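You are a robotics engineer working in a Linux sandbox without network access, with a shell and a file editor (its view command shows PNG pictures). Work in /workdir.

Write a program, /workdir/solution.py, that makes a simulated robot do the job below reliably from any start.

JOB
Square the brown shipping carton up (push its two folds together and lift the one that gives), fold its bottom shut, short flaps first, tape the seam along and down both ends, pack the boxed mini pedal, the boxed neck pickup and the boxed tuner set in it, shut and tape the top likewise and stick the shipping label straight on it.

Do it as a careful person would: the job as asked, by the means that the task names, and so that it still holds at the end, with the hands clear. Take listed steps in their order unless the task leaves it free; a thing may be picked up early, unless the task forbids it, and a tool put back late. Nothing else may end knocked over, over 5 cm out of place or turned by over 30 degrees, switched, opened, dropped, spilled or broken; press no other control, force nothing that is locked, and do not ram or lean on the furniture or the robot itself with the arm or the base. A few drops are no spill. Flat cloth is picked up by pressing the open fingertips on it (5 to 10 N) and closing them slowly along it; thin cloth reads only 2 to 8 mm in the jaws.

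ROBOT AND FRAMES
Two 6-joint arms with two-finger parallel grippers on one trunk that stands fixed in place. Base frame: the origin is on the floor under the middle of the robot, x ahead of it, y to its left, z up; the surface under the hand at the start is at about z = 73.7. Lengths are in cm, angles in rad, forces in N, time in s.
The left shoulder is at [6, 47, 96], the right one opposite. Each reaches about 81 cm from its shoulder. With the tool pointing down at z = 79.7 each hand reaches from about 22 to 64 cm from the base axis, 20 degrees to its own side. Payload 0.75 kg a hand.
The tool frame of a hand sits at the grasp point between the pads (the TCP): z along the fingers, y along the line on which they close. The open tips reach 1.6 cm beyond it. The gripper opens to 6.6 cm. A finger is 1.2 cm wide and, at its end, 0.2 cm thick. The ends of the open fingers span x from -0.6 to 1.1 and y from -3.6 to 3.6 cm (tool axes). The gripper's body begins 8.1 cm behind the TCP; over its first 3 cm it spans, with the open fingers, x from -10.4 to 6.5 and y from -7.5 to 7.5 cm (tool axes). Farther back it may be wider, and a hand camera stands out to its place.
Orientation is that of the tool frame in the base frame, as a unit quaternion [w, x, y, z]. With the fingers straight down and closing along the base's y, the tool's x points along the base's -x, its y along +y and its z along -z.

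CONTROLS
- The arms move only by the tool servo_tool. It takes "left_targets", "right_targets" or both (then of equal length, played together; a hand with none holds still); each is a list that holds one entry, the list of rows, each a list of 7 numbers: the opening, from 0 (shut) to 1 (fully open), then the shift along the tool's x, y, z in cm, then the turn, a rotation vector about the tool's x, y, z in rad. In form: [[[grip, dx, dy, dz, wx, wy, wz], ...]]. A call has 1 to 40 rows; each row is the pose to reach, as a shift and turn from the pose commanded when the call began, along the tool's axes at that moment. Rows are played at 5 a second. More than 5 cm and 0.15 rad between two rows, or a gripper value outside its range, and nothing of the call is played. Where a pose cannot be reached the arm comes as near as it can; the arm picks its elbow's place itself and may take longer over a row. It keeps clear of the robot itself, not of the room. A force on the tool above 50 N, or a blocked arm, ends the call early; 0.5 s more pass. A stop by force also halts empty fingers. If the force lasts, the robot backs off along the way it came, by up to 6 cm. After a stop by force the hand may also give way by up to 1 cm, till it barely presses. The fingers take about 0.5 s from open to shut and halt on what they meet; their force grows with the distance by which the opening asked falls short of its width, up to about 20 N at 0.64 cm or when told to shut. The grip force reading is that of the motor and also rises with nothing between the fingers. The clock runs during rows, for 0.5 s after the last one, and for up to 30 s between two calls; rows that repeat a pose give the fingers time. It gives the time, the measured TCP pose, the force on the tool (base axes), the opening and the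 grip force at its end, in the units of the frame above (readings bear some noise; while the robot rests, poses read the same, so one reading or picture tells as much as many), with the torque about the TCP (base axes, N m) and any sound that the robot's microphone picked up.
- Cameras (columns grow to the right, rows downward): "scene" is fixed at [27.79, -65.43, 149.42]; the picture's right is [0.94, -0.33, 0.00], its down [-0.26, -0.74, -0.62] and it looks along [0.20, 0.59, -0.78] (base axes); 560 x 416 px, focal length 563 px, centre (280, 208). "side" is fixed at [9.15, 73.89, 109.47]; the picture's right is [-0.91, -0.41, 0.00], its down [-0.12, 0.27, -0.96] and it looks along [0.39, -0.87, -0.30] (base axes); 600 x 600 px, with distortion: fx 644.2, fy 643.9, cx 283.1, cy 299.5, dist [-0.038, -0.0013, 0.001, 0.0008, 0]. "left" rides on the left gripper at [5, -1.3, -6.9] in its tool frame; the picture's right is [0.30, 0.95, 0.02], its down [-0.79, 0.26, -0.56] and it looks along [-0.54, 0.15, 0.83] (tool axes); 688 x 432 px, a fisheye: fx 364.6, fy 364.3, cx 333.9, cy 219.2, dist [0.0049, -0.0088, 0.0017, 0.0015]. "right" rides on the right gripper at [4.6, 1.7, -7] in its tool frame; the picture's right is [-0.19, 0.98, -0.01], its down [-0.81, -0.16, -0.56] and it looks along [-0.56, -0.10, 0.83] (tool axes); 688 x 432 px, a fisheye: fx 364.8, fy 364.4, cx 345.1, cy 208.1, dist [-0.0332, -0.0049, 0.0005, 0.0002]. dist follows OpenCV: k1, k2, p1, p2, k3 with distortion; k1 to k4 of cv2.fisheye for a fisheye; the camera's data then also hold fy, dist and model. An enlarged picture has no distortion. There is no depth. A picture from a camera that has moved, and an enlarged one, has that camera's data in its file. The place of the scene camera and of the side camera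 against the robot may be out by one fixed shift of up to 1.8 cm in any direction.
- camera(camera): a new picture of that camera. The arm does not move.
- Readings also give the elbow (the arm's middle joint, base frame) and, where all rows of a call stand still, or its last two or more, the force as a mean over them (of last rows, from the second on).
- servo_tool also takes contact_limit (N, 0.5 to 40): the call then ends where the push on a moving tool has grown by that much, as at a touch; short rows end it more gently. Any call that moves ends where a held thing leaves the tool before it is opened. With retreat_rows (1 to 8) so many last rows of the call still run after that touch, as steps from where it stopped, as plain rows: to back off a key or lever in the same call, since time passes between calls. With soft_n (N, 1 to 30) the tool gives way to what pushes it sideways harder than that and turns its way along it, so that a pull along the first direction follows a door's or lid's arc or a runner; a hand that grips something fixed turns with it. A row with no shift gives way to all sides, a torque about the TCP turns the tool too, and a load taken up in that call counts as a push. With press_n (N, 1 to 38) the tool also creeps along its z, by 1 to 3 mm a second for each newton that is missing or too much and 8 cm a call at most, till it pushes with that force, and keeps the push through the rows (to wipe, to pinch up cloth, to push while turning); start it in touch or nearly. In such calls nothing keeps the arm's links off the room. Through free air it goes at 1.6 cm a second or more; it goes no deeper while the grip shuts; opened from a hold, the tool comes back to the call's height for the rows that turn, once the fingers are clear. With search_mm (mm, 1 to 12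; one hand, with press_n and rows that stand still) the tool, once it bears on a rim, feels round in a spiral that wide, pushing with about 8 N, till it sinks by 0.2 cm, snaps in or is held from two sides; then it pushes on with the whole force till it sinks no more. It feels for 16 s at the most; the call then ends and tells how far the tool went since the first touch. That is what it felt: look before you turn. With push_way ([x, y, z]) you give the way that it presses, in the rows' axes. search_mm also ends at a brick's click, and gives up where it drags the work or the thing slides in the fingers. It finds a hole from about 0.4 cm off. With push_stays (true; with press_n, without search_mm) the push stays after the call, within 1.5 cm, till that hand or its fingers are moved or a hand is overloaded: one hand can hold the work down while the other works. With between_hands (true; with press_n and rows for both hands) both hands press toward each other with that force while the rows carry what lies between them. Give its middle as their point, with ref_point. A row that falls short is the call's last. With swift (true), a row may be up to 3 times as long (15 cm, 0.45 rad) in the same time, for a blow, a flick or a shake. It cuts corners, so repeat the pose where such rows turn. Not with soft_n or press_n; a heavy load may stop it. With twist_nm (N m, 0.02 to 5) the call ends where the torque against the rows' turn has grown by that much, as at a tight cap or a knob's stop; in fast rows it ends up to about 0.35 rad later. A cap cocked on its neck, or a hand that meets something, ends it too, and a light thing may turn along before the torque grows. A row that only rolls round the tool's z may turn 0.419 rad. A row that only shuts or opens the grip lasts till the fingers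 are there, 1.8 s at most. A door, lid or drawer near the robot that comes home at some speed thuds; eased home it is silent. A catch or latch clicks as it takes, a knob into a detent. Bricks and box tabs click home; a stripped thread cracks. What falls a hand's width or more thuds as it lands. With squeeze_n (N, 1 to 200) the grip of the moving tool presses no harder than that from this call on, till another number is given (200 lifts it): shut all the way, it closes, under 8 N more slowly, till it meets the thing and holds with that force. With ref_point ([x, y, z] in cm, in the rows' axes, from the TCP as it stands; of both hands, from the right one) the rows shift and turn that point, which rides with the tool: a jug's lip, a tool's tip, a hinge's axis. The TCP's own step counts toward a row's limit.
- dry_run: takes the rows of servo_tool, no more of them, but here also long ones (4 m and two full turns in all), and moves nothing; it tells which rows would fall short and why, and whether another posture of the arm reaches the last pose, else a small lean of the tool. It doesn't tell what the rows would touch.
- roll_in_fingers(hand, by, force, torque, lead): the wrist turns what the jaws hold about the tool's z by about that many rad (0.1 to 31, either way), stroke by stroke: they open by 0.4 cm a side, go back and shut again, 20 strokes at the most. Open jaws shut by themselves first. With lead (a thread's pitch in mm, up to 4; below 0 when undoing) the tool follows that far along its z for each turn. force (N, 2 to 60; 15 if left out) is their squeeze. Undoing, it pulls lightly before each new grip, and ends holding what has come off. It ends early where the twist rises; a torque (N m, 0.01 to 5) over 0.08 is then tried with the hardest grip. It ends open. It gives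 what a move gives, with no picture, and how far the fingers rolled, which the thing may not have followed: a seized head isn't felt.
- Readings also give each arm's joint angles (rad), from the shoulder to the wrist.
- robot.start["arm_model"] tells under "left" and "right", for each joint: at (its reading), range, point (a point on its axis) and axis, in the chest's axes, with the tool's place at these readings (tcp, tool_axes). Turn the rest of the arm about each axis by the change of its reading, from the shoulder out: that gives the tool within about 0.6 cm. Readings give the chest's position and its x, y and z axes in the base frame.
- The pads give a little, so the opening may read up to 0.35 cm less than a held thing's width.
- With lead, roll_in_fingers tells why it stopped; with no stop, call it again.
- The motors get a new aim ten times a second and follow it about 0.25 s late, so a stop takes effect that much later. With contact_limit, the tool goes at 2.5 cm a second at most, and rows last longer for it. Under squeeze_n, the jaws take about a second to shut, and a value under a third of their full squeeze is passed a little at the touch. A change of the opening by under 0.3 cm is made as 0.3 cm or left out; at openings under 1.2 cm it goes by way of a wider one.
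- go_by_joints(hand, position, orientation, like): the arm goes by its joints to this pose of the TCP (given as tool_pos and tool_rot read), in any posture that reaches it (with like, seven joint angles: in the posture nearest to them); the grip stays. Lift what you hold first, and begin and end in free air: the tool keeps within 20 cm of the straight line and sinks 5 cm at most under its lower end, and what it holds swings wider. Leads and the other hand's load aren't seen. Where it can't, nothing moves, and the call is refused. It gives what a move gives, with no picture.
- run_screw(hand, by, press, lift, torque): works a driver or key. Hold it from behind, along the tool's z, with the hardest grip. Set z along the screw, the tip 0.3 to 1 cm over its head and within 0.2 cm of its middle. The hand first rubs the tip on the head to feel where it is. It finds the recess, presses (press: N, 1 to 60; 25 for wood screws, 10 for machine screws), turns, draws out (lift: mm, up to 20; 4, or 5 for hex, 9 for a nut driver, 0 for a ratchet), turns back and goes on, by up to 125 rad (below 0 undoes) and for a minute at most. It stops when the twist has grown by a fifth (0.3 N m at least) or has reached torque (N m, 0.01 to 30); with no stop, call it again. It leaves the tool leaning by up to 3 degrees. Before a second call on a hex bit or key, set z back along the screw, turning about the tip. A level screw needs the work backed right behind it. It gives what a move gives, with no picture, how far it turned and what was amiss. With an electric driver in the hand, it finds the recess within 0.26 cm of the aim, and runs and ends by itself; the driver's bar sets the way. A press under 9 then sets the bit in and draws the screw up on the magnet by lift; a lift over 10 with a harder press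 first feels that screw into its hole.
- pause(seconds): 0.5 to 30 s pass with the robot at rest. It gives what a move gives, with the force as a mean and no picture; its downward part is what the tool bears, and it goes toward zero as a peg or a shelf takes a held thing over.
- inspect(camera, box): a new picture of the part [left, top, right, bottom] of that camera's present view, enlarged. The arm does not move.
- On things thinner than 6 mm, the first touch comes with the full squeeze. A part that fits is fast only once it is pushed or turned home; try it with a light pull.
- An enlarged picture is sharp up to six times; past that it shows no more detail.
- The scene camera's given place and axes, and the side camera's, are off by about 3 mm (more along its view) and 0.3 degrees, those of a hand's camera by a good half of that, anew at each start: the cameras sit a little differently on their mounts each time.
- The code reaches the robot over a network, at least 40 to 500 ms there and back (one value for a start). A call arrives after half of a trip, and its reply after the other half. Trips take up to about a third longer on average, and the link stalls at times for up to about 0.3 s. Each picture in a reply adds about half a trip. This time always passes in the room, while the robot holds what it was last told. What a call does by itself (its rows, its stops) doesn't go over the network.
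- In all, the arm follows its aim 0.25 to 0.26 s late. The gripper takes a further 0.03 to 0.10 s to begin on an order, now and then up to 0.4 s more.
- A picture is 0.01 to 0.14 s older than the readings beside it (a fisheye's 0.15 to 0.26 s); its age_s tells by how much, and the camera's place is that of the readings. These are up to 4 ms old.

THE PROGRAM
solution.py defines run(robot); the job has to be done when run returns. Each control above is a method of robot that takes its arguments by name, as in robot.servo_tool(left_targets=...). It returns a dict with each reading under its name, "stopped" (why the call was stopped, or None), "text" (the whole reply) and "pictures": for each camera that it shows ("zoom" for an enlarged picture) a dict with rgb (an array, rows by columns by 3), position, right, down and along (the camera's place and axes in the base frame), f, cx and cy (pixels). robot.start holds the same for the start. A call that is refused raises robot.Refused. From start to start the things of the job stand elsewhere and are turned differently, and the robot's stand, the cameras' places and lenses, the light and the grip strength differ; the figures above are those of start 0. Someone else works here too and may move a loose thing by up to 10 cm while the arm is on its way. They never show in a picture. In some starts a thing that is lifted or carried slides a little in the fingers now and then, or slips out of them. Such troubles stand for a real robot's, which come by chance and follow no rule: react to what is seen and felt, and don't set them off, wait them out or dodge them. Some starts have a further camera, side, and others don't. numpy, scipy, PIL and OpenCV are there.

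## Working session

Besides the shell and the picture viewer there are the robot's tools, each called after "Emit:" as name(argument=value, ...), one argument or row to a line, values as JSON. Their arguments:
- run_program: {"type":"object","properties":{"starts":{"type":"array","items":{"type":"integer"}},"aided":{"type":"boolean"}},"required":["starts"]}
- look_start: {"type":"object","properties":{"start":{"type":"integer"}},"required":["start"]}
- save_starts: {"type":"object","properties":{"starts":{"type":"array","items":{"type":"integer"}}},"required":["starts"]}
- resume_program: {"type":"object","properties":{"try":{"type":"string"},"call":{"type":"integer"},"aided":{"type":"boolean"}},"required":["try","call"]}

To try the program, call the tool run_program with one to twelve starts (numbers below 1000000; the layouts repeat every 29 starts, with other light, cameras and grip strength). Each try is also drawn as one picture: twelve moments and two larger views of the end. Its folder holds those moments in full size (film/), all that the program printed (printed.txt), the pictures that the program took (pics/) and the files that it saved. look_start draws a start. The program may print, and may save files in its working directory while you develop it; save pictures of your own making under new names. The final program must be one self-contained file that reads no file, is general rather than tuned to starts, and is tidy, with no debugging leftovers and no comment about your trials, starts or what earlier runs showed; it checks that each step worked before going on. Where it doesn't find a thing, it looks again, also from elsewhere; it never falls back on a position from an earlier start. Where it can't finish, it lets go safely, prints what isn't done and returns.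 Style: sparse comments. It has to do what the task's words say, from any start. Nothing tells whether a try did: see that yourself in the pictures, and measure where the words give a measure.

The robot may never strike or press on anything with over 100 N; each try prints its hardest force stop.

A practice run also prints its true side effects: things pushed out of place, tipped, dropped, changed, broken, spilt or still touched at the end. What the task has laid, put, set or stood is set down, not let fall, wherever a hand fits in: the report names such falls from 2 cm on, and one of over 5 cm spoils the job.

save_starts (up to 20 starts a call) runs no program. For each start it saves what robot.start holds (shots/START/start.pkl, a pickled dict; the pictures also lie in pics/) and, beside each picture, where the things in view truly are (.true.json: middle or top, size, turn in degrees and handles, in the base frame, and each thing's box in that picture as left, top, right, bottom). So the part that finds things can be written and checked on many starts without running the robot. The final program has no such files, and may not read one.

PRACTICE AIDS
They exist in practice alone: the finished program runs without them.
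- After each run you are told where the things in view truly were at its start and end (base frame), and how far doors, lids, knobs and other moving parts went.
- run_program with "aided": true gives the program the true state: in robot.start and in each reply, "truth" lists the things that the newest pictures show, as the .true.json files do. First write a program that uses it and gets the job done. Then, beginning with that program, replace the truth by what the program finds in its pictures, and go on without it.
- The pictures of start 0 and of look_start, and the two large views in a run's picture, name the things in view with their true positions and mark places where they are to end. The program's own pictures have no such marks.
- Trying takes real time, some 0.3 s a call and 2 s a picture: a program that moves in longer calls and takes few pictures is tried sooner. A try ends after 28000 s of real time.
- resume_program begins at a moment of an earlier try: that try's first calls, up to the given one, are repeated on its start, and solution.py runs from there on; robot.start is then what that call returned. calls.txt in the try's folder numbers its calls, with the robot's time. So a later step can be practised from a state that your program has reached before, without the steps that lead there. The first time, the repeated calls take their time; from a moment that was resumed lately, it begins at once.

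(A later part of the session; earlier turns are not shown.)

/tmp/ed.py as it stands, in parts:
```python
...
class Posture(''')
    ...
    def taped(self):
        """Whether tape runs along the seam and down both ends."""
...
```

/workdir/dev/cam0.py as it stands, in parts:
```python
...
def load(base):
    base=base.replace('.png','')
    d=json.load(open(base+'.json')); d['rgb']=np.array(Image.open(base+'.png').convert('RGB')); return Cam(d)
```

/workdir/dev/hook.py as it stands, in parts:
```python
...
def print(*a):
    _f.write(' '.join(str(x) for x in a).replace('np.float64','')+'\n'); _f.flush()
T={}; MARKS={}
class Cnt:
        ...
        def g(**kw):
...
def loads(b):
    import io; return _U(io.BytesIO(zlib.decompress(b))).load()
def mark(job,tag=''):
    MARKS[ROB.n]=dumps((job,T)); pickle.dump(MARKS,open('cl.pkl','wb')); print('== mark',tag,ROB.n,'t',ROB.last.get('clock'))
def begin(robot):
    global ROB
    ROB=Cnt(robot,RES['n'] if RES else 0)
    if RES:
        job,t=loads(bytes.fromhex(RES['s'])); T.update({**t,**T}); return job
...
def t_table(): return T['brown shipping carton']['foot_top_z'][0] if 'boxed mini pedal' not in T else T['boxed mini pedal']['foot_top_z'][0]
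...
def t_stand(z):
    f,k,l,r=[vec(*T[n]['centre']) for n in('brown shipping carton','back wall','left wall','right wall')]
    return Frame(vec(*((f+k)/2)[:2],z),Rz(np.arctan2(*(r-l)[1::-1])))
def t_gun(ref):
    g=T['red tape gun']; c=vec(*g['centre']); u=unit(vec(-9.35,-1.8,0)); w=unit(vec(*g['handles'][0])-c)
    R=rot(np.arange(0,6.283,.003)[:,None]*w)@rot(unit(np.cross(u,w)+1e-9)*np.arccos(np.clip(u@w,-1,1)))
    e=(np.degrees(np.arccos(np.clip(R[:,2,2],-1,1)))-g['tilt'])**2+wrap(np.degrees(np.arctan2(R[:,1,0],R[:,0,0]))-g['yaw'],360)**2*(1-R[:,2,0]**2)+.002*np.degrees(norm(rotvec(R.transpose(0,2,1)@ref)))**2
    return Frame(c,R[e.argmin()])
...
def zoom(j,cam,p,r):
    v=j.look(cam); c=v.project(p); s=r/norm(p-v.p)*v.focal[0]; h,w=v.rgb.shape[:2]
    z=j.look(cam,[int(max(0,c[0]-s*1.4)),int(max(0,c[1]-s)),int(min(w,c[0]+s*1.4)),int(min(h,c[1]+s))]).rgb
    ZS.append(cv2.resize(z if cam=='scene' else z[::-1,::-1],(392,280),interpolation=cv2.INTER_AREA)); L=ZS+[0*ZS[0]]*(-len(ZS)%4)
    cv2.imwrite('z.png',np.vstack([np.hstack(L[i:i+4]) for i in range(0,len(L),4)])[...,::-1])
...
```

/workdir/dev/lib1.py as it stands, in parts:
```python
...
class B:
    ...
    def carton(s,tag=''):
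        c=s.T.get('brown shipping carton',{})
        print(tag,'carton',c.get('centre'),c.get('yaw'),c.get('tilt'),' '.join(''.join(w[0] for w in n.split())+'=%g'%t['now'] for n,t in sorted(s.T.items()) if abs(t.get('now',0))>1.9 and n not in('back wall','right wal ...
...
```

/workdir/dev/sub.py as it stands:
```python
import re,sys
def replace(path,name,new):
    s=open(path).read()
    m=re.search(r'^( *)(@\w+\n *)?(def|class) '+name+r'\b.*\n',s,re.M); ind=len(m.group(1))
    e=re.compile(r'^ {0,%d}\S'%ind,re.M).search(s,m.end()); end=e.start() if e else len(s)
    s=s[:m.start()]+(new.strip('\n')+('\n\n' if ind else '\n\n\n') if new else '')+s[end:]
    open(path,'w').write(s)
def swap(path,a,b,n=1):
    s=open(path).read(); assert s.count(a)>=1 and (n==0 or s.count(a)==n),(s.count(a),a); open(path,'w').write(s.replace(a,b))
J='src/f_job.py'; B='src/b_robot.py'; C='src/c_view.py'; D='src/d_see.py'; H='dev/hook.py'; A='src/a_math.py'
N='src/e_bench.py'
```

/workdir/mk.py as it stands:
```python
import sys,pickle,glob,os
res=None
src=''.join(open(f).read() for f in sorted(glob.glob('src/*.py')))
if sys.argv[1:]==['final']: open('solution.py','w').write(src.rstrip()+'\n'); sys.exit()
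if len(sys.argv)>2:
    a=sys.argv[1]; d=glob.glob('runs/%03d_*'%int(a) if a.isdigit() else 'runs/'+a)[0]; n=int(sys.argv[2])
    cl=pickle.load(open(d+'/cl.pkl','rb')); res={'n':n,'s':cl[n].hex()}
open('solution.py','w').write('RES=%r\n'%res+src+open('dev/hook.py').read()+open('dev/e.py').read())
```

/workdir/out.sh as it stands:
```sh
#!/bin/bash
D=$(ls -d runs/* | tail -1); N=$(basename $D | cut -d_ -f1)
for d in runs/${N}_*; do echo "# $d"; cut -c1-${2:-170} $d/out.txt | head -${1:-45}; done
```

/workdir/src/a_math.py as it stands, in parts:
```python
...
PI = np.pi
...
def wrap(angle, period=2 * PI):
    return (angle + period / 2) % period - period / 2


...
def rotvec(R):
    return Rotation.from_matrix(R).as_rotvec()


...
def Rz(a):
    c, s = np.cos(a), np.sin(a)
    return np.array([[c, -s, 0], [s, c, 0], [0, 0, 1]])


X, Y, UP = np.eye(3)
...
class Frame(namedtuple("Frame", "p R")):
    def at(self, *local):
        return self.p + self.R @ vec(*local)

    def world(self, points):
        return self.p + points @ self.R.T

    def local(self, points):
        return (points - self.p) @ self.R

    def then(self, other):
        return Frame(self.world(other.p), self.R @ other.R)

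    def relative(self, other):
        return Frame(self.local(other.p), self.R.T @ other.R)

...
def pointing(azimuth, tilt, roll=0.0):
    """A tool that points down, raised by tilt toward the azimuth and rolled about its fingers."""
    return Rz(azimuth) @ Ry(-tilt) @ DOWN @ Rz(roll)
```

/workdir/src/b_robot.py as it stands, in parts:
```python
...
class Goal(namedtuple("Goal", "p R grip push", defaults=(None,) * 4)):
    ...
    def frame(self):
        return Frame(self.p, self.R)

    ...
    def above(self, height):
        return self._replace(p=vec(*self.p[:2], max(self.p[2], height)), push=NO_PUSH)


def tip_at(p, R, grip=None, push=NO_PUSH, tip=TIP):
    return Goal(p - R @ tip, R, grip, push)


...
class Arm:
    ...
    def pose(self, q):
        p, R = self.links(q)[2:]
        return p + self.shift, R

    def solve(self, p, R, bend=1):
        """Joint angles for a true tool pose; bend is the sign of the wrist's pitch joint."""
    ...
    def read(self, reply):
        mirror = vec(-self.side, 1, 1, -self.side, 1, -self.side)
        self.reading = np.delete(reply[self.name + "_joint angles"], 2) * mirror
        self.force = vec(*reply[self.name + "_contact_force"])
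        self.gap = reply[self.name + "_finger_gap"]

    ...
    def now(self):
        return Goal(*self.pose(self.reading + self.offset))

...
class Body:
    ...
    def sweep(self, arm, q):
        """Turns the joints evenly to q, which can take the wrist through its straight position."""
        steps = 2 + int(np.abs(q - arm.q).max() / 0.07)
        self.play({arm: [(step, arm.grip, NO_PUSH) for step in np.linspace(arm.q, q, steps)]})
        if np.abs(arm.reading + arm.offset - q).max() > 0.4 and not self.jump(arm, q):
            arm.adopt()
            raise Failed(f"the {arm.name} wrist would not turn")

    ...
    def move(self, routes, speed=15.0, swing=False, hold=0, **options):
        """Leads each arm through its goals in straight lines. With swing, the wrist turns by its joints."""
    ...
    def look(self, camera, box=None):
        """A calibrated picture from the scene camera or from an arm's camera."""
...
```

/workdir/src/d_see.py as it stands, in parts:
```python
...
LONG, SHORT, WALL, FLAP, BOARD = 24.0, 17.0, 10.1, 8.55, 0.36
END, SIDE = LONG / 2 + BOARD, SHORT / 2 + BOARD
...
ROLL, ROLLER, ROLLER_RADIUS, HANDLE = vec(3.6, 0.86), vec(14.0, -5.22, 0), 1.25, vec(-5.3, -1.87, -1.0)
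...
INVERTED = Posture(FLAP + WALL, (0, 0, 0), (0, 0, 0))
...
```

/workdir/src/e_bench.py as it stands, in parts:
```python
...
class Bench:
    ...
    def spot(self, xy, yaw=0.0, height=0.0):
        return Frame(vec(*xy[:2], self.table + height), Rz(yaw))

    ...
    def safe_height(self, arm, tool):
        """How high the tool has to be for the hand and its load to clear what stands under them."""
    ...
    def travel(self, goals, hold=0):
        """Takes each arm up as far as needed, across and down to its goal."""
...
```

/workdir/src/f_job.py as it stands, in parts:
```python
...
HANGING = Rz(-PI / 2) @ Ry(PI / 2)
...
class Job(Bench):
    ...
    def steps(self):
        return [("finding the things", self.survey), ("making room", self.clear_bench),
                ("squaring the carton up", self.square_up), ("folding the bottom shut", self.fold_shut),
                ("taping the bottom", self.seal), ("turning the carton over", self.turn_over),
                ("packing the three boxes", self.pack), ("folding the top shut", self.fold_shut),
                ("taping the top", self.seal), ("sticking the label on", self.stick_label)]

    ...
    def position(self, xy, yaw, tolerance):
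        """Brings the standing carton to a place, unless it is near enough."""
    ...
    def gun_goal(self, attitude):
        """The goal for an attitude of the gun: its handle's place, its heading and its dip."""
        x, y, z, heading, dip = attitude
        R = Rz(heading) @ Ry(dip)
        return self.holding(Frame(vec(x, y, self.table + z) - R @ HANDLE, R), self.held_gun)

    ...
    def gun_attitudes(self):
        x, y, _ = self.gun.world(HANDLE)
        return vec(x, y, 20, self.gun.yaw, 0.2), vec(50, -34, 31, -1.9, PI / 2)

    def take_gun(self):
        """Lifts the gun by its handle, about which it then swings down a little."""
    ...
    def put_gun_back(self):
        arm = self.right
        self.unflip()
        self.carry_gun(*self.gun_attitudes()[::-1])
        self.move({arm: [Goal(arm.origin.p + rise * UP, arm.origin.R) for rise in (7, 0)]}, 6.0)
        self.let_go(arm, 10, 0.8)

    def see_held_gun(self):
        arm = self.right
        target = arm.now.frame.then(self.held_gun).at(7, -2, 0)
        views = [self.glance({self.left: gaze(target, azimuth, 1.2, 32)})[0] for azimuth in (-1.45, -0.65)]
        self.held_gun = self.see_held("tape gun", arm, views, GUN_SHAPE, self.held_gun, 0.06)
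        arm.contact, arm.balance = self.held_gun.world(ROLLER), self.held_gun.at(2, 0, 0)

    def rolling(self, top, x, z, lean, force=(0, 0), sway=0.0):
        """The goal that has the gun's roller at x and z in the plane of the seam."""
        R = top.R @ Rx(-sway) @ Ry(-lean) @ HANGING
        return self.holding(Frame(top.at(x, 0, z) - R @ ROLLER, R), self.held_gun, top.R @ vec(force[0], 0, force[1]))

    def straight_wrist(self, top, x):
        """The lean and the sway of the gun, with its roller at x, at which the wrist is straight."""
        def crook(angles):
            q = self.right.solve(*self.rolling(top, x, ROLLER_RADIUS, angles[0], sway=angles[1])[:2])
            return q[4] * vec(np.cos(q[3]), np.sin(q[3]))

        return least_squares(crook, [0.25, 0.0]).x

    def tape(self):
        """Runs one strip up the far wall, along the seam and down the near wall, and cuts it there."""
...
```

View /workdir/m.png

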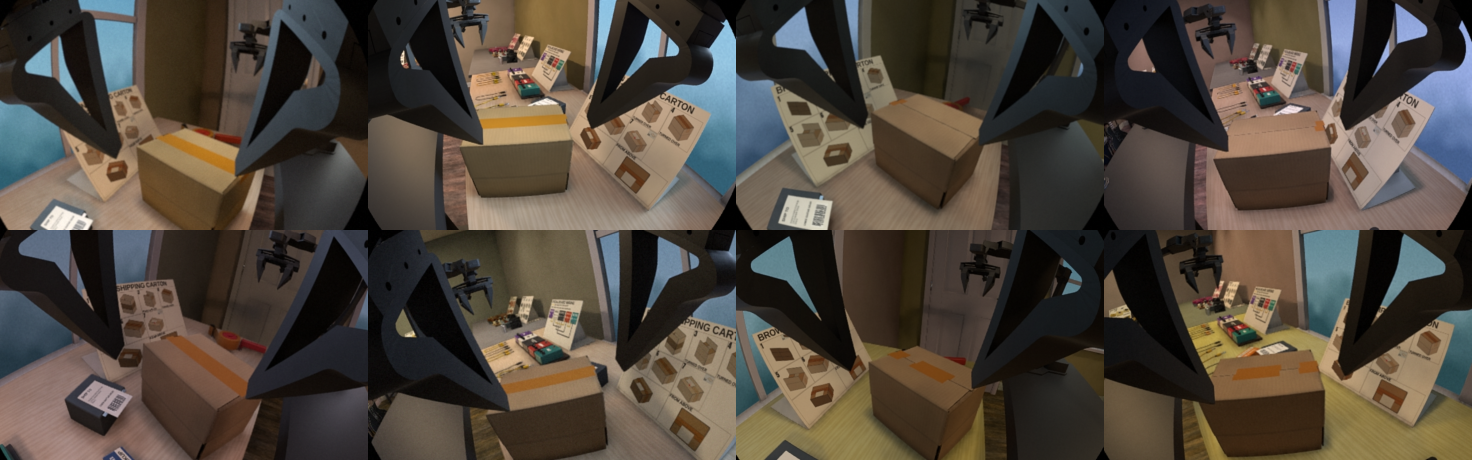

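```bash
cd /workdir && cat >> dev/hook.py <<'E'
def tape_detail(j,top,s):
    h=ROB.heard; ROB.heard=''; a=j.right; n=a.now; j.look('scene'); j.look(a); g=t_gun(n.R@j.held_gun.R); c=t_stand(t_table()+j.rim+BOARD); c=Frame(c.p,Rz(top.yaw+wrap(c.yaw-top.yaw,PI)))
    R=c.R.T@g.R@HANGING.T; ax=R[:,1]; sl=j.held_gun.relative(n.frame.relative(g)); e=' bottom flap' if j.posture==INVERTED else ' top flap'
    print(ROB.n,('%.1f %.1f %.2f'%s[:3]),'|',*c.local(g.world(ROLLER)).round(1),'lean %.2f ax %d %d'%(np.arctan2(R[2,0],R[0,0]),*np.degrees(ax[[0,2]]).round()),'piv',*np.degrees(rotvec(sl.R)).round().astype(int),'c',*top.local(c.p)[:2].round(1),min(round(T[q+e]['now']) for q in('front','back')),'r'*('rip' in h)+'S'*('snap' in h))
E
cat > dev/e.py <<'E'
tape_report=tape_detail
def run(robot):
    j=begin(robot); j.position(j.HOME, j.TAPING_YAW, 3); j.take_gun(); mark(j,'gun'); j.tape(); j.put_gun_back(); j.taped()
E
python3 - <<'E'
import re
s=open('/workdir/mk.py').read()
s=s.replace("if len(sys.argv)>2:","if len(sys.argv)>2 and sys.argv[1][0]=='0' and 's' in sys.argv[1] and '_' not in sys.argv[1]: sys.argv[1]=sys.argv[1].replace('s','_start')\nif len(sys.argv)>2:")
open('/workdir/mk.py','w').write(s)
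E
python3 mk.py 088s7 157
```

```text
(no output)
```

Emit:
resume_program(
  try="088_start7",
  call=157,
  aided=true,
)

```text
start 7: the program ran to its end; ended at 490 s after 112 calls; force stops 0; side effects: none; picture: runs/089_start7/film.png
truly, at the start (base frame, cm): brown shipping carton middle [42.2, 1.3, 74.8], turned -84.0 degrees; boxed mini pedal middle [37.8, 21.4, 76.8], turned 126.0 degrees; brown shipping carton inside top [37.8, 0.9, 83.5], turned -84.0 degrees; boxed neck pickup middle [39.3, 31.8, 76.5], turned -31.0 degrees; boxed tuner set middle [27.2, 24.8, 76.6], turned 110.0 degrees; shipping label middle [56.7, 27.4, 82.2], turned -84.0 degrees; brown shipping carton front bottom flap middle [32.9, 0.4, 74.8], turned to 0.0 degrees (shut 90.0, open 0.0); brown shipping carton left bottom flap middle [32.9, 3.9, 75.5], turned to 0.0 degrees (shut 90.0, open 0.0); brown shipping carton back bottom flap middle [34.5, -16.5, 75.8], turned to 0.0 degrees (shut 90.0, open 0.0); brown shipping carton back wall middle [43.8, -15.6, 75.8], turned to 178.0 degrees (shut 90.0, open 0.0); brown shipping carton left wall middle [41.9, 4.8, 75.5], turned to 2.0 degrees (shut 90.0, open 0.0); brown shipping carton right bottom flap middle [35.2, -20.0, 75.1], turned to -0.0 degrees (shut 90.0, open 0.0); brown shipping carton right wall middle [44.2, -19.1, 75.1], turned to 2.0 degrees (shut 90.0, open 0.0); power plug middle [43.4, 40.9, 75.2], turned -95.0 degrees; brown shipping carton front top flap middle [51.5, 2.2, 74.8], turned to 0.0 degrees (shut 90.0, open 0.0); brown shipping carton left top flap middle [50.8, 5.7, 75.5], turned to 0.0 degrees (shut 90.0, open 0.0)
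truly, at the end (base frame, cm): brown shipping carton middle [39.7, -13.8, 88.3], turned -21.0 degrees; boxed mini pedal middle [48.8, 38.1, 76.8], turned -143.0 degrees; brown shipping carton inside top [42.8, -5.7, 92.8], turned -21.0 degrees; boxed neck pickup middle [42.8, 28.3, 76.5], turned -52.0 degrees; boxed tuner set middle [27.2, 24.8, 76.6], turned 110.0 degrees; shipping label middle [56.7, 27.4, 82.2], turned -84.0 degrees; brown shipping carton front bottom flap middle [41.2, -9.8, 93.4], turned to 90.2 degrees (shut 90.0, open 0.0); brown shipping carton back bottom flap middle [44.8, -1.8, 93.4], turned to 90.3 degrees (shut 90.0, open 0.0); brown shipping carton left bottom flap middle [35.6, -3.1, 93.0], turned to 90.0 degrees (shut 90.0, open 0.0); brown shipping carton back wall middle [46.4, 2.2, 88.3], turned to 91.6 degrees (shut 90.0, open 0.0); brown shipping carton left wall middle [31.7, -1.4, 88.3], turned to 88.4 degrees (shut 90.0, open 0.0); brown shipping carton right bottom flap middle [50.4, -8.5, 93.0], turned to 90.0 degrees (shut 90.0, open 0.0); red tape gun middle [48.1, -40.2, 77.6], turned 24.0 degrees; brown shipping carton right wall middle [54.4, -10.2, 88.3], turned to 88.4 degrees (shut 90.0, open 0.0); brown shipping carton front top flap middle [39.7, -13.8, 78.9], turned to 0.0 degrees (shut 90.0, open 0.0); brown shipping carton back top flap middle [46.3, 2.2, 78.9], turned to 0.9 degrees (shut 90.0, open 0.0)
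truly, parts that move: brown shipping carton front bottom flap turns from 90 (shut) to 0 (open) degrees: 0 at the start, -1 to 90.3 on the way, 90.2 at the end; brown shipping carton left bottom flap turns from 90 (shut) to 0 (open) degrees: 0 at the start, 0 to 149 on the way, 90 at the end; brown shipping carton back bottom flap turns from 90 (shut) to 0 (open) degrees: 0 at the start, 0 to 90.3 on the way, 90.3 at the end; brown shipping carton back wall turns from 90 (shut) to 0 (open) degrees: 178 at the start, 45 to 178 on the way, 91.6 at the end; brown shipping carton left wall turns from 90 (shut) to 0 (open) degrees: 2 at the start, 2 to 135 on the way, 88.4 at the end; brown shipping carton right bottom flap turns from 90 (shut) to 0 (open) degrees: -0 at the start, -0 to 148.9 on the way, 90 at the end; brown shipping carton right wall turns from 90 (shut) to 0 (open) degrees: 2 at the start, 2 to 135 on the way, 88.4 at the end; brown shipping carton front top flap turns from 90 (shut) to 0 (open) degrees: 0 at the start, -1.4 to 2.6 on the way, 0 at the end
```

```bash
cd /workdir && ./out.sh; python3 mk.py 088s4 175
```

```text
# runs/089_start7
 see gun 159 [0.4, 0.4] [ 0.1 -0.3  0. ] 0.3
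 confirm [0.28] [-0.1  0.1  0. ] -0.9
== mark gun 165 t 344.9
 held [0.42] [-0.1  0.1  0.5] [-0.    0.06 -0.01]
   roller err [0.06 0.22 0.07]
177 14.6 -4.3 0.00 | 14.5 -0.4 -4.8 lean -0.02 ax -2 -1 piv -1 -1 -1 c -0.1 0.6 90 
180 13.6 -4.3 -0.03 | 13.4 -0.2 -4.4 lean -0.05 ax -1 -1 piv 0 -1 -1 c -0.1 0.6 90 
183 13.6 -4.3 -0.03 | 13.3 0.8 -4.6 lean 0.03 ax 0 -1 piv 2 0 5 c -0.1 0.6 90 
186 13.6 -3.0 -0.03 | 13.3 0.4 -3.6 lean 0.04 ax -1 -1 piv 1 0 6 c -0.1 0.6 90 r
189 13.6 -0.2 -0.03 | 12.9 0.6 0.3 lean 0.02 ax 2 0 piv 3 0 5 c -0.1 0.6 90 
192 13.4 1.6 0.00 | 9.7 0.9 1.1 lean -0.01 ax -3 0 piv -1 0 5 c -0.1 0.6 90 r
195 9.9 1.2 0.00 | 8.9 -0.3 1.2 lean -0.01 ax -1 2 piv 0 2 2 c -0.1 0.6 90 r
198 3.5 1.2 0.05 | 3.8 -0.5 1.2 lean 0.06 ax -1 2 piv 0 1 1 c -0.1 0.6 90 r
204 -1.0 1.2 0.10 | -0.4 -0.4 1.2 lean 0.11 ax 1 0 piv 2 0 1 c -0.5 0.7 90 r
207 -7.0 1.2 -0.05 | -6.6 -0.7 1.3 lean -0.05 ax -1 0 piv 0 0 0 c -0.5 0.7 90 r
210 -7.0 1.9 0.10 | -6.6 -1.2 1.6 lean 0.09 ax -2 17 piv -1 -2 0 c -0.5 0.7 90 
214 -6.5 1.9 0.55 | -6.4 -0.8 1.8 lean 0.53 ax 0 -1 piv 0 -2 0 c -0.5 0.7 90 
217 -11.0 1.2 0.55 | -10.9 -0.8 1.0 lean 0.54 ax 1 -1 piv 1 -2 0 c -0.5 0.7 90 r
220 -11.5 1.2 1.00 | -11.3 -0.9 0.9 lean 0.98 ax 2 0 piv 1 -2 0 c -0.5 0.7 90 
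223 -14.4 0.6 1.00 | -15.3 -1.0 -0.8 lean 0.94 ax 2 0 piv 1 -2 0 c -0.5 0.7 90 
226 -14.4 -0.6 1.00 | -14.8 -0.8 -1.1 lean 0.96 ax 1 0 piv 1 -2 -1 c -0.5 0.7 90 
229 -13.6 -0.6 1.00 | -14.1 0.4 -2.3 lean 0.91 ax 6 -1 piv 0 -1 -6 c 1.6 0.3 90 
232 -13.6 -2.5 1.00 | -14.1 0.4 -3.4 lean 0.91 ax 6 -1 piv 1 -1 -6 c 1.6 0.3 90 
235 -13.6 -4.3 1.00 | -14.1 0.4 -5.6 lean 0.91 ax 6 -1 piv 1 -1 -6 c 1.6 0.3 90 
238 -13.6 -4.3 0.85 | -14.0 0.4 -5.9 lean 0.78 ax 6 -2 piv 0 -1 -6 c 1.6 0.3 90 
241 -13.6 -4.3 0.75 | -14.3 0.6 -5.7 lean 0.68 ax 5 -2 piv 0 -1 -6 c 1.6 0.3 90 S
244 -16.6 4.0 0.80 | -20.4 1.6 2.4 lean 0.68 ax 4 0 piv 1 -1 -6 c 1.6 0.3 90 
 tape
 see inv 260 [0.28] [43. -6.] -0.37 [90. 90. 90. 90.] 0.6 ([90, 90, 90, 90], '[-0.  -0.2  0. ] 0.0')
 see inv 269 [0.66, 0.35] [43. -6.] -0.37 [88. 76. 90. 48.] 0.7 ([90, 90, 90, 90], '[-0.  -0.2  0. ] 0.1')
 taped False [] [(6.1), (1.0)]
```

Emit:
resume_program(
  try="088_start4",
  call=175,
  aided=true,
)

```text
start 4: the program ran to its end; ended at 531 s after 109 calls; force stops 0; side effects: none; picture: runs/090_start4/film.png
truly, at the start (base frame, cm): brown shipping carton middle [40.8, -17.7, 73.3], turned -92.0 degrees; boxed mini pedal middle [40.5, 7.2, 75.2], turned 84.0 degrees; brown shipping carton inside top [36.3, -17.6, 82.0], turned -92.0 degrees; boxed neck pickup middle [48.1, 7.7, 74.9], turned 80.0 degrees; boxed tuner set middle [31.6, 3.6, 75.0], turned -103.0 degrees; shipping label middle [59.3, 8.2, 80.6], turned -78.0 degrees; brown shipping carton left wall middle [40.9, -14.2, 74.0], turned to 2.0 degrees (shut 90.0, open 0.0); brown shipping carton left bottom flap middle [31.9, -13.9, 74.0], turned to 0.0 degrees (shut 90.0, open 0.0); brown shipping carton front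 bottom flap middle [31.4, -17.4, 73.3], turned to 0.0 degrees (shut 90.0, open 0.0); brown shipping carton back wall middle [40.1, -34.7, 74.3], turned to 178.0 degrees (shut 90.0, open 0.0); brown shipping carton back bottom flap middle [30.7, -34.3, 74.3], turned to 0.0 degrees (shut 90.0, open 0.0); power lead middle [42.1, 26.2, 73.4]; brown shipping carton left top flap middle [49.9, -14.6, 74.0], turned to 0.0 degrees (shut 90.0, open 0.0); brown shipping carton front top flap middle [50.1, -18.1, 73.3], turned to 0.0 degrees (shut 90.0, open 0.0); brown shipping carton right wall middle [40.0, -38.2, 73.6], turned to 2.0 degrees (shut 90.0, open 0.0); brown shipping carton right bottom flap middle [31.0, -37.9, 73.6], turned to -0.0 degrees (shut 90.0, open 0.0)
truly, at the end (base frame, cm): brown shipping carton middle [38.0, -14.0, 86.8], turned -23.0 degrees; boxed mini pedal middle [35.8, 31.6, 75.2], turned -156.0 degrees; brown shipping carton inside top [41.4, -6.0, 91.2], turned -23.0 degrees; boxed neck pickup middle [44.9, 17.9, 74.9], turned -13.0 degrees; boxed tuner set middle [32.0, 19.7, 75.0], turned -13.0 degrees; shipping label middle [59.3, 8.2, 80.6], turned -78.0 degrees; brown shipping carton front bottom flap middle [39.7, -10.0, 91.8], turned to 90.2 degrees (shut 90.0, open 0.0); brown shipping carton left bottom flap middle [34.4, -3.2, 91.4], turned to 90.1 degrees (shut 90.0, open 0.0); brown shipping carton back bottom flap middle [43.7, -2.3, 91.8], turned to 90.3 degrees (shut 90.0, open 0.0); brown shipping carton back wall middle [45.4, 1.7, 86.8], turned to 92.3 degrees (shut 90.0, open 0.0); brown shipping carton left wall middle [30.5, -1.4, 86.8], turned to 87.7 degrees (shut 90.0, open 0.0); brown shipping carton right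 bottom flap middle [49.0, -9.1, 91.4], turned to 90.0 degrees (shut 90.0, open 0.0); power lead middle [42.1, 26.2, 73.4]; brown shipping carton right wall middle [52.9, -10.9, 86.8], turned to 87.7 degrees (shut 90.0, open 0.0); brown shipping carton front top flap middle [38.0, -14.0, 77.4], turned to -0.1 degrees (shut 90.0, open 0.0); power plug middle [52.3, 25.9, 73.7], turned -68.0 degrees
truly, parts that move: brown shipping carton left wall turns from 90 (shut) to 0 (open) degrees: 2 at the start, 2 to 135 on the way, 87.7 at the end; brown shipping carton left bottom flap turns from 90 (shut) to 0 (open) degrees: 0 at the start, 0 to 150.6 on the way, 90.1 at the end; brown shipping carton front bottom flap turns from 90 (shut) to 0 (open) degrees: 0 at the start, -0.7 to 90.3 on the way, 90.2 at the end; brown shipping carton back wall turns from 90 (shut) to 0 (open) degrees: 178 at the start, 45 to 178 on the way, 92.3 at the end; brown shipping carton back bottom flap turns from 90 (shut) to 0 (open) degrees: 0 at the start, 0 to 90.3 on the way, 90.3 at the end; brown shipping carton left top flap turns from 90 (shut) to 0 (open) degrees: 0 at the start, 0 to 0 on the way, 0 at the end; brown shipping carton front top flap turns from 90 (shut) to 0 (open) degrees: 0 at the start, -1.3 to 2.4 on the way, -0.1 at the end; brown shipping carton right wall turns from 90 (shut) to 0 (open) degrees: 2 at the start, 2 to 135 on the way, 87.7 at the end
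```

```bash
cd /workdir && ./out.sh
```

```text
# runs/090_start4
 see gun 177 [0.35, 0.24] [-0.3  0.3  0.1] -0.0
 confirm [0.33] [-0.1  0.1  0.1] -0.7
== mark gun 183 t 389.2
 held [0.46] [-0.2 -0.2  0.4] [ 0.05  0.06 -0.03]
   roller err [0.25 0.24 0.04]
195 14.6 -4.3 0.00 | 14.7 -0.1 -4.7 lean -0.02 ax -2 -1 piv -2 -1 -1 c 0.0 -0.2 90 
198 13.6 -4.3 -0.03 | 13.3 0.1 -3.9 lean -0.04 ax -2 -1 piv -2 -1 0 c 0.0 -0.2 90 
201 13.6 -4.3 -0.03 | 13.4 0.7 -5.1 lean 0.04 ax -1 -1 piv 0 0 6 c 0.0 -0.2 90 r
204 13.6 -3.0 -0.03 | 13.4 0.4 -3.6 lean 0.05 ax -2 -1 piv -1 0 6 c 0.0 -0.2 90 
207 13.6 -0.2 -0.03 | 13.3 0.7 -0.0 lean 0.04 ax -1 0 piv 0 0 6 c 0.0 -0.2 90 
210 13.4 1.6 0.00 | 8.8 1.4 1.3 lean -0.05 ax -3 1 piv -2 2 3 c 0.0 -0.2 90 rS
213 9.9 1.2 0.00 | 8.9 0.7 1.3 lean -0.00 ax 3 3 piv 3 2 2 c 0.0 -0.2 90 r
216 3.5 1.2 0.05 | 3.6 -0.7 1.2 lean 0.06 ax 3 0 piv 2 0 1 c 0.0 -0.2 90 r
222 -1.0 1.2 0.10 | -0.4 -0.5 1.2 lean 0.12 ax 1 0 piv 1 -1 1 c -0.2 -0.1 90 r
225 -7.0 1.2 -0.10 | -8.0 -0.5 1.3 lean -0.16 ax 3 -2 piv 4 -1 -3 c -0.2 -0.1 90 r
228 -7.0 1.9 0.05 | -8.0 -0.2 1.9 lean -0.03 ax 2 16 piv 3 -1 -4 c -0.2 -0.1 90 r
232 -6.5 1.9 0.50 | -7.8 -0.4 1.8 lean 0.42 ax 2 0 piv 2 -1 -4 c -0.2 -0.1 90 
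235 -11.0 1.2 0.50 | -11.3 -0.3 1.1 lean 0.49 ax 2 0 piv 3 -1 -1 c -0.2 -0.1 90 r
238 -11.5 1.2 1.00 | -11.4 -0.5 1.0 lean 1.00 ax 2 1 piv 2 -1 0 c -0.2 -0.2 90 
241 -14.4 0.6 1.00 | -16.0 -0.5 -1.1 lean 0.92 ax 3 2 piv 2 -2 -2 c -0.2 -0.2 90 
244 -14.4 -0.6 1.00 | -15.4 -0.3 -1.6 lean 0.95 ax 2 1 piv 2 -1 -2 c -0.2 -0.2 90 
247 -13.6 -0.6 1.00 | -13.9 -0.3 -2.9 lean 0.89 ax 9 1 piv 5 -3 -8 c 0.3 -0.6 90 
250 -13.6 -2.5 1.00 | -14.1 -0.1 -4.1 lean 0.87 ax 11 2 piv 7 -4 -9 c 0.3 -0.6 90 
253 -13.6 -4.3 1.00 | -14.2 0.1 -6.3 lean 0.87 ax 11 2 piv 7 -4 -9 c 0.3 -0.6 90 
256 -13.6 -4.3 0.85 | -14.2 0.0 -6.3 lean 0.74 ax 11 0 piv 6 -5 -9 c 0.3 -0.6 90 S
259 -16.6 4.0 0.80 | -19.6 0.2 2.3 lean 0.66 ax 10 1 piv 7 -4 -8 c 0.3 -0.6 90 
 tape
 see inv 275 [0.23] [41.7 -5.8] -0.4 [90. 90. 90. 90.] 1.8 ([90, 90, 90, 90], '[0.  0.4 0. ] -0.1')
 see inv 284 [0.63, 0.3] [41.7 -5.8] -0.4 [85. 74. 88.  2.] 1.6 ([90, 90, 90, 90], '[0.  0.4 0. ] -0.2')
 taped False [] [(1.9), (1.0)]
```

```bash
cd /workdir && python3 - <<'E'
exec(open('dev/sub.py').read())
swap(H,"('%.1f %.1f %.2f'%s[:3]),'|',","('%.1f %.1f %.2f'%s[:3]),*np.round(s[3] if len(s)>3 else ()).astype(int),'|',")
swap(H,"min(round(T[q+e]['now']) for q in('front','back')),'r'*('rip' in h)","a.gap,'r'*h.count('rip')")
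swap(H,"j.look('scene'); j.look(a); g=","j.look(a); g=")
E
cat >> dev/hook.py <<'E'
def taper(j):
    arm,top,r=j.right,j.spot(j.carton.p,j.carton.yaw,j.rim+BOARD),ROLLER_RADIUS
    def roll(*steps,speed=4.0):
        j.move({arm:[j.rolling(top,*s) for s in steps]},speed); tape_detail(j,top,steps[-1])
    def press(x,y,az,tilt,grip,f=11):
        R=top.R@pointing(az,tilt); j.travel({j.left:tip_at(top.at(x,y,7),R,grip)})
        j.move({j.left:[tip_at(top.at(x,y,1.0),R,grip,-4*UP),tip_at(top.at(x,y,.8*np.sin(tilt)),R,grip,-f*UP)]},5.0)
    return arm,top,r,roll,press
E
cat > dev/e.py <<'E'
def run(robot):
    j=begin(robot); arm,top,r,roll,press=taper(j); W=END+r
    j.travel({arm:j.rolling(top,6,9,0)}); j.see_held_gun(); print(j.held_gun.world(HANDLE),j.held_gun.R[:,0],ROB.last['right_finger_force']); zoom(j,j.left,arm.now.p,5); mark(j)
    press(-3,0,-.3,.6,1.0)
    roll((END,3.5,0),(W+1.5,1.5,0),(W+1,-4.3,0),speed=8); mark(j)
    for k,f in enumerate((3,5,7,9,11,13,0)):
        z=(-4.3,-1.5)[::1-2*(k%2)]
        roll((W,z[0],-.1,(-f,0)),(W,z[1],-.1,(-f,0)))
        if f==13: zoom(j,'scene',arm.now.p-9*UP,14)
    roll((W+1,-1,0),(W+1,3,0),(0,3,0),speed=8)
    press(6,5,-1.3,1.1,.4)
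    lean,sway=j.straight_wrist(top,-7)
    roll((-7,r+.6,lean-.3),(-7,r+.6,lean-.25,(0,0),sway),(-7,r+.6,lean-.15,(0,0),sway))
    j.body.sweep(arm,arm.solve(*j.rolling(top,-7,r+.6,lean+.15,(0,0),sway)[:2],bend=-1))
    roll((-7,r+.6,lean+.25,(0,0),sway),(-7,r+.6,lean+.3),(-11,2,1.0),(-W-1,2,1.0),(-W-1,-1,1.0),speed=8); mark(j)
    for l in (1.35,1.15):
      for k,f in enumerate((4,6,9,0)):
        z=(-1,-4)[::1-2*(k%2)]
        roll((-W,z[0],l,(f,0)),(-W,z[1],l,(f,0)))
        if f==6: zoom(j,'scene',top.at(-W-8,0,0),20); print(arm.q)
E
python3 mk.py 90 183
```

```text
(no output)
```

Emit:
resume_program(
  try="090_start4",
  call=183,
  aided=true,
)

```text
start 4: the program ran to its end; ended at 473 s after 58 calls; force stops 0; side effects: ship box back bottom is still touched; ship gun is still touched; picture: runs/091_start4/film.png
truly, at the start (base frame, cm): brown shipping carton middle [40.8, -17.7, 73.3], turned -92.0 degrees; boxed mini pedal middle [40.5, 7.2, 75.2], turned 84.0 degrees; brown shipping carton inside top [36.3, -17.6, 82.0], turned -92.0 degrees; boxed neck pickup middle [48.1, 7.7, 74.9], turned 80.0 degrees; boxed tuner set middle [31.6, 3.6, 75.0], turned -103.0 degrees; shipping label middle [59.3, 8.2, 80.6], turned -78.0 degrees; brown shipping carton left wall middle [40.9, -14.2, 74.0], turned to 2.0 degrees (shut 90.0, open 0.0); brown shipping carton left bottom flap middle [31.9, -13.9, 74.0], turned to 0.0 degrees (shut 90.0, open 0.0); brown shipping carton front bottom flap middle [31.4, -17.4, 73.3], turned to 0.0 degrees (shut 90.0, open 0.0); brown shipping carton back wall middle [40.1, -34.7, 74.3], turned to 178.0 degrees (shut 90.0, open 0.0); brown shipping carton back bottom flap middle [30.7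, -34.3, 74.3], turned to 0.0 degrees (shut 90.0, open 0.0); power lead middle [42.1, 26.2, 73.4]; brown shipping carton left top flap middle [49.9, -14.6, 74.0], turned to 0.0 degrees (shut 90.0, open 0.0); brown shipping carton front top flap middle [50.1, -18.1, 73.3], turned to 0.0 degrees (shut 90.0, open 0.0); brown shipping carton right wall middle [40.0, -38.2, 73.6], turned to 2.0 degrees (shut 90.0, open 0.0); brown shipping carton right bottom flap middle [31.0, -37.9, 73.6], turned to -0.0 degrees (shut 90.0, open 0.0)
truly, at the end (base frame, cm): brown shipping carton middle [41.4, -15.6, 86.8], turned -19.0 degrees; boxed mini pedal middle [35.8, 31.6, 75.2], turned -156.0 degrees; brown shipping carton inside top [44.2, -7.4, 91.2], turned -19.0 degrees; boxed neck pickup middle [44.9, 17.9, 74.9], turned -13.0 degrees; boxed tuner set middle [32.0, 19.7, 75.0], turned -13.0 degrees; shipping label middle [59.3, 8.2, 80.6], turned -78.0 degrees; brown shipping carton back bottom flap middle [45.0, -3.1, 91.8], turned to 90.3 degrees (shut 90.0, open 0.0); brown shipping carton back wall middle [46.4, 1.0, 86.8], turned to 87.9 degrees (shut 90.0, open 0.0); brown shipping carton right bottom flap middle [51.3, -10.0, 91.4], turned to 90.0 degrees (shut 90.0, open 0.0); red tape gun middle [19.0, 3.6, 100.0], turned -32.0 degrees; brown shipping carton front bottom flap middle [42.5, -12.3, 94.4], turned to 53.4 degrees (shut 90.0, open 0.0); brown shipping carton right wall middle [55.5, -11.2, 86.8], turned to 92.1 degrees (shut 90.0, open 0.0); brown shipping carton left bottom flap middle [36.5, -4.6, 91.4], turned to 90.0 degrees (shut 90.0, open 0.0); brown shipping carton back top flap middle [46.3, 1.0, 77.4], turned to 1.0 degrees (shut 90.0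, open 0.0); brown shipping carton left wall middle [32.4, -3.4, 86.8], turned to 92.1 degrees (shut 90.0, open 0.0); brown shipping carton right top flap middle [55.4, -11.2, 77.8], turned to -0.0 degrees (shut 90.0, open 0.0)
truly, parts that move: brown shipping carton left wall turns from 90 (shut) to 0 (open) degrees: 2 at the start, 2 to 92.1 on the way, 92.1 at the end; brown shipping carton left bottom flap turns from 90 (shut) to 0 (open) degrees: 0 at the start, 0 to 90 on the way, 90 at the end; brown shipping carton front bottom flap turns from 90 (shut) to 0 (open) degrees: 0 at the start, 0 to 90.3 on the way, 53.4 at the end; brown shipping carton back wall turns from 90 (shut) to 0 (open) degrees: 178 at the start, 87.9 to 178 on the way, 87.9 at the end; brown shipping carton back bottom flap turns from 90 (shut) to 0 (open) degrees: 0 at the start, 0 to 90.3 on the way, 90.3 at the end; brown shipping carton left top flap turns from 90 (shut) to 0 (open) degrees: 0 at the start, 0 to 0 on the way, 0 at the end; brown shipping carton front top flap turns from 90 (shut) to 0 (open) degrees: 0 at the start, -0.6 to 0 on the way, -0.4 at the end; brown shipping carton right wall turns from 90 (shut) to 0 (open) degrees: 2 at the start, 2 to 92.1 on the way, 92.1 at the end
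```

```bash
cd /workdir && ./out.sh; cp runs/091*/z.png m.png
```

```text
# runs/091_start4
 held [0.44] [-0.3 -0.2  0.4] [ 0.04  0.06 -0.03]
   roller err [ 0.26  0.32 -0.16]
[-0.45 -0.09  0.07] [-0.82 -0.    0.57] 33.2
== mark  191 t 399.9
195 14.6 -4.3 0.00 | 14.6 -0.0 -4.8 lean -0.02 ax -2 -1 piv -1 -1 -1 c -0.0 -0.2 2.16 
== mark  195 t 409.4
197 13.6 -1.5 -0.10 -3 0 | 13.4 0.6 -1.2 lean -0.09 ax 2 0 piv 2 0 1 c -0.0 -0.2 2.16 
199 13.6 -4.3 -0.10 -5 0 | 13.3 1.2 -4.8 lean -0.08 ax 0 1 piv 1 2 3 c -0.0 -0.2 2.17 
201 13.6 -1.5 -0.10 -7 0 | 13.5 1.4 -2.3 lean -0.02 ax -1 1 piv 0 2 6 c -0.0 -0.2 2.22 r
203 13.6 -4.3 -0.10 -9 0 | 13.5 1.3 -5.3 lean -0.02 ax -2 0 piv -1 1 7 c -0.0 -0.2 2.25 r
205 13.6 -1.5 -0.10 -11 0 | 13.4 1.6 -2.0 lean 0.02 ax -1 0 piv 1 0 9 c -0.1 -0.2 2.34 r
207 13.6 -4.3 -0.10 -13 0 | 13.7 0.5 -5.9 lean 0.03 ax -10 -3 piv -9 -2 12 c -0.1 -0.2 2.46 r
211 13.6 -1.5 -0.10 0 0 | 15.1 1.5 -2.3 lean -0.04 ax 2 3 piv 2 4 4 c -0.1 -0.2 2.16 
213 0.0 3.0 0.00 | 1.4 1.0 2.0 lean 0.07 ax -3 2 piv -3 2 4 c -0.1 -0.2 2.16 S
218 -7.0 1.9 0.05 0 0 | -6.4 -0.1 1.9 lean 0.05 ax 1 17 piv 1 -1 1 c -0.4 -0.0 2.16 
221 -14.6 -1.0 1.00 | -14.0 -0.7 -1.0 lean 1.01 ax 1 1 piv 1 -1 1 c -0.4 -0.0 2.16 
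== mark  221 t 450.4
223 -13.6 -4.0 1.35 4 0 | -14.1 -0.4 -6.7 lean 1.25 ax 13 8 piv 10 -6 -7 c 0.3 -0.7 2.17 
225 -13.6 -1.0 1.35 6 0 | -14.2 -0.3 -4.2 lean 1.26 ax 15 7 piv 10 -6 -7 c 1.1 -0.8 2.16 
[ 1.79  0.6   1.58  1.46 -1.26  0.82]
229 -13.6 -4.0 1.35 9 0 | -14.3 -0.0 -6.4 lean 1.28 ax 18 7 piv 10 -6 -7 c 2.7 -0.8 2.17 
231 -13.6 -1.0 1.35 0 0 | -17.4 0.7 -4.3 lean 1.25 ax 15 8 piv 10 -6 -7 c 2.7 -0.8 2.17 
233 -13.6 -4.0 1.15 4 0 | -15.9 0.4 -6.1 lean 1.07 ax 17 5 piv 10 -6 -7 c 2.7 -0.8 2.16 
235 -13.6 -1.0 1.15 6 0 | -14.8 0.1 -3.3 lean 1.11 ax 19 5 piv 10 -6 -7 c 2.7 -0.8 2.16 
[ 1.75  0.46  1.61  1.57 -1.14  0.83]
239 -13.6 -4.0 1.15 9 0 | -14.4 0.1 -6.0 lean 1.10 ax 19 5 piv 10 -6 -7 c 2.8 -0.7 2.16 
241 -13.6 -1.0 1.15 0 0 | -18.0 0.9 -3.9 lean 1.05 ax 17 6 piv 11 -7 -6 c 2.8 -0.7 2.16 
```

View /workdir/m.png

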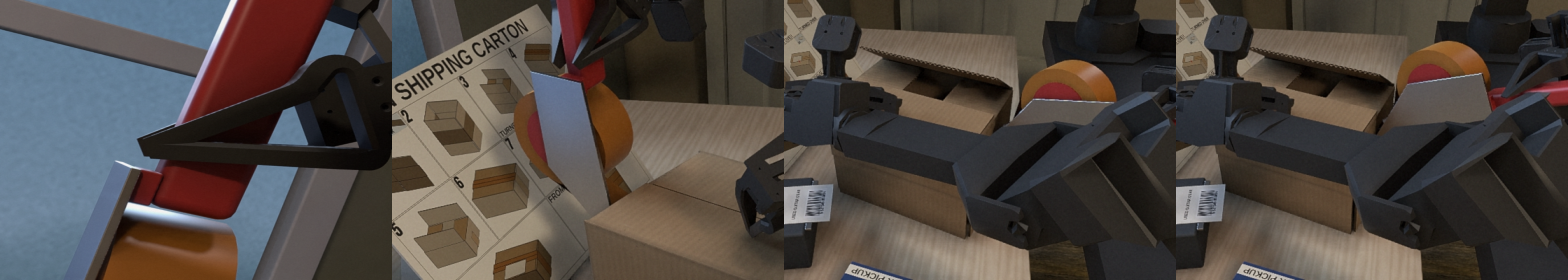

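```bash
cd /workdir && sed -n '238,244p' runs/088_start5/calls.txt | cut -c1-110; sed -n '286,291p' runs/088_start2/calls.txt | cut -c1-110; grep -n -E 'crease|see inv' runs/088_start5/out.txt | cut -c1-150 | head -8; cat > /tmp/a.py <<'E'
exec(open('dev/env.py').read())
j,_=loads(pickle.load(open('runs/091_start4/cl.pkl','rb'))[221]); a=j.right; top=j.spot(j.carton.p,j.carton.yaw,j.rim+BOARD)
g=j.rolling(top,-12,8,.7); g=g.above(j.safe_height(a,g.frame)); q0=a.solve(*g.frame,-1); q1=a.solve(*j.gun_goal(j.gun_attitudes()[1]+(0,0,j.rim-7,0,0)).frame); print(q0,q1)
for u in np.linspace(0,1,9):
    f=Frame(*a.pose(q0+u*(q1-q0))); G=f.then(j.held_gun); print(round(u,2),f.p.round(),'gunx',G.R[:,0].round(1),'toolz',f.R[:,2].round(1),'roller',G.world(ROLLER).round())
E
python3 /tmp/a.py
```

```text
238 463.1 s servo_tool
239 465.0 s servo_tool
240 465.9 s servo_tool
241 473.2 s servo_tool
242 476.0 s servo_tool
243 476.9 s go_by_joints
244 477.9 s go_by_joints
286 491.3 s servo_tool
287 492.1 s servo_tool
288 499.5 s servo_tool
289 506.1 s servo_tool
290 509.3 s servo_tool
291 510.1 s go_by_joints
15: see inv 109 [0.21, 0.11] [41.3 -6.1] -1.55 [ 2. -1. -1.  2.] 2.3 ([0, 0, 0, 0], '[-0.  0.  0.] -0.0')
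17: crease True [(3.7), (3.5)]
18: see inv 130 [0.22] [41.  -6.1] -1.55 [88. -2. 88.  2.] 0.8 ([89, 0, 89, 0], '[-0.1  0.1  0. ] -0.9')
19: see inv 142 [0.27] [41.5 -5.9] -0.43 [88.  1. 85.  2.] 2.1 ([89, 0, 89, 0], '[0.2 0.1 0. ] -0.5')
20: crease True [(8.1), (3.6)]
21: see inv 161 [0.32] [47.2  5.4] -0.39 [88. 51. 86. 38.] 2.0 ([90, 51, 90, 38], '[0.2 0.  0. ] -0.2')
23: see inv 173 [0.26] [41.2 -6. ] -0.43 [88. 51. 86. 38.] 2.6 ([89, 51, 89, 38], '[0.2 0.  0. ] -0.0')
33: see inv 251 [0.23] [43.8 -8.5] -0.32 [90. 90. 90. 90.] 2.0 ([89, 53, 89, 33], '[0.2 0.  0. ] -0.2')
[ 1.52  0.13  1.41  2.13 -0.93  0.4 ] [-0.07  0.07  1.43  0.93  1.35  1.8 ]
0.0 [ 22.   5. 118.] gunx [ 0.6 -0.3 -0.8] toolz [ 0.7  0.6 -0.4] roller [ 31.  -0. 101.]
0.12 [ 30.   5. 122.] gunx [ 0.6 -0.1 -0.8] toolz [ 0.7  0.6 -0.2] roller [ 40.   4. 105.]
0.25 [ 37.   3. 125.] gunx [ 0.7  0.1 -0.7] toolz [ 0.7  0.7 -0.1] roller [ 48.   5. 109.]
0.38 [ 43.  -0. 127.] gunx [ 0.7  0.2 -0.7] toolz [0.7 0.8 0. ] roller [ 54.   4. 111.]
0.5 [ 47.  -4. 128.] gunx [ 0.7  0.2 -0.7] toolz [0.6 0.8 0. ] roller [ 58.   1. 111.]
0.62 [ 50. -10. 126.] gunx [ 0.6  0.3 -0.8] toolz [ 0.5  0.8 -0. ] roller [ 59.  -5. 109.]
0.75 [ 52. -17. 123.] gunx [ 0.5  0.2 -0.9] toolz [ 0.5  0.9 -0.2] roller [ 58. -13. 105.]
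0.88 [ 52. -25. 120.] gunx [ 0.3  0.1 -1. ] toolz [ 0.4  0.8 -0.4] roller [ 54. -23. 100.]
1.0 [ 50. -34. 116.] gunx [-0. -0. -1.] toolz [ 0.3  0.8 -0.6] roller [ 47. -34.  96.]
```

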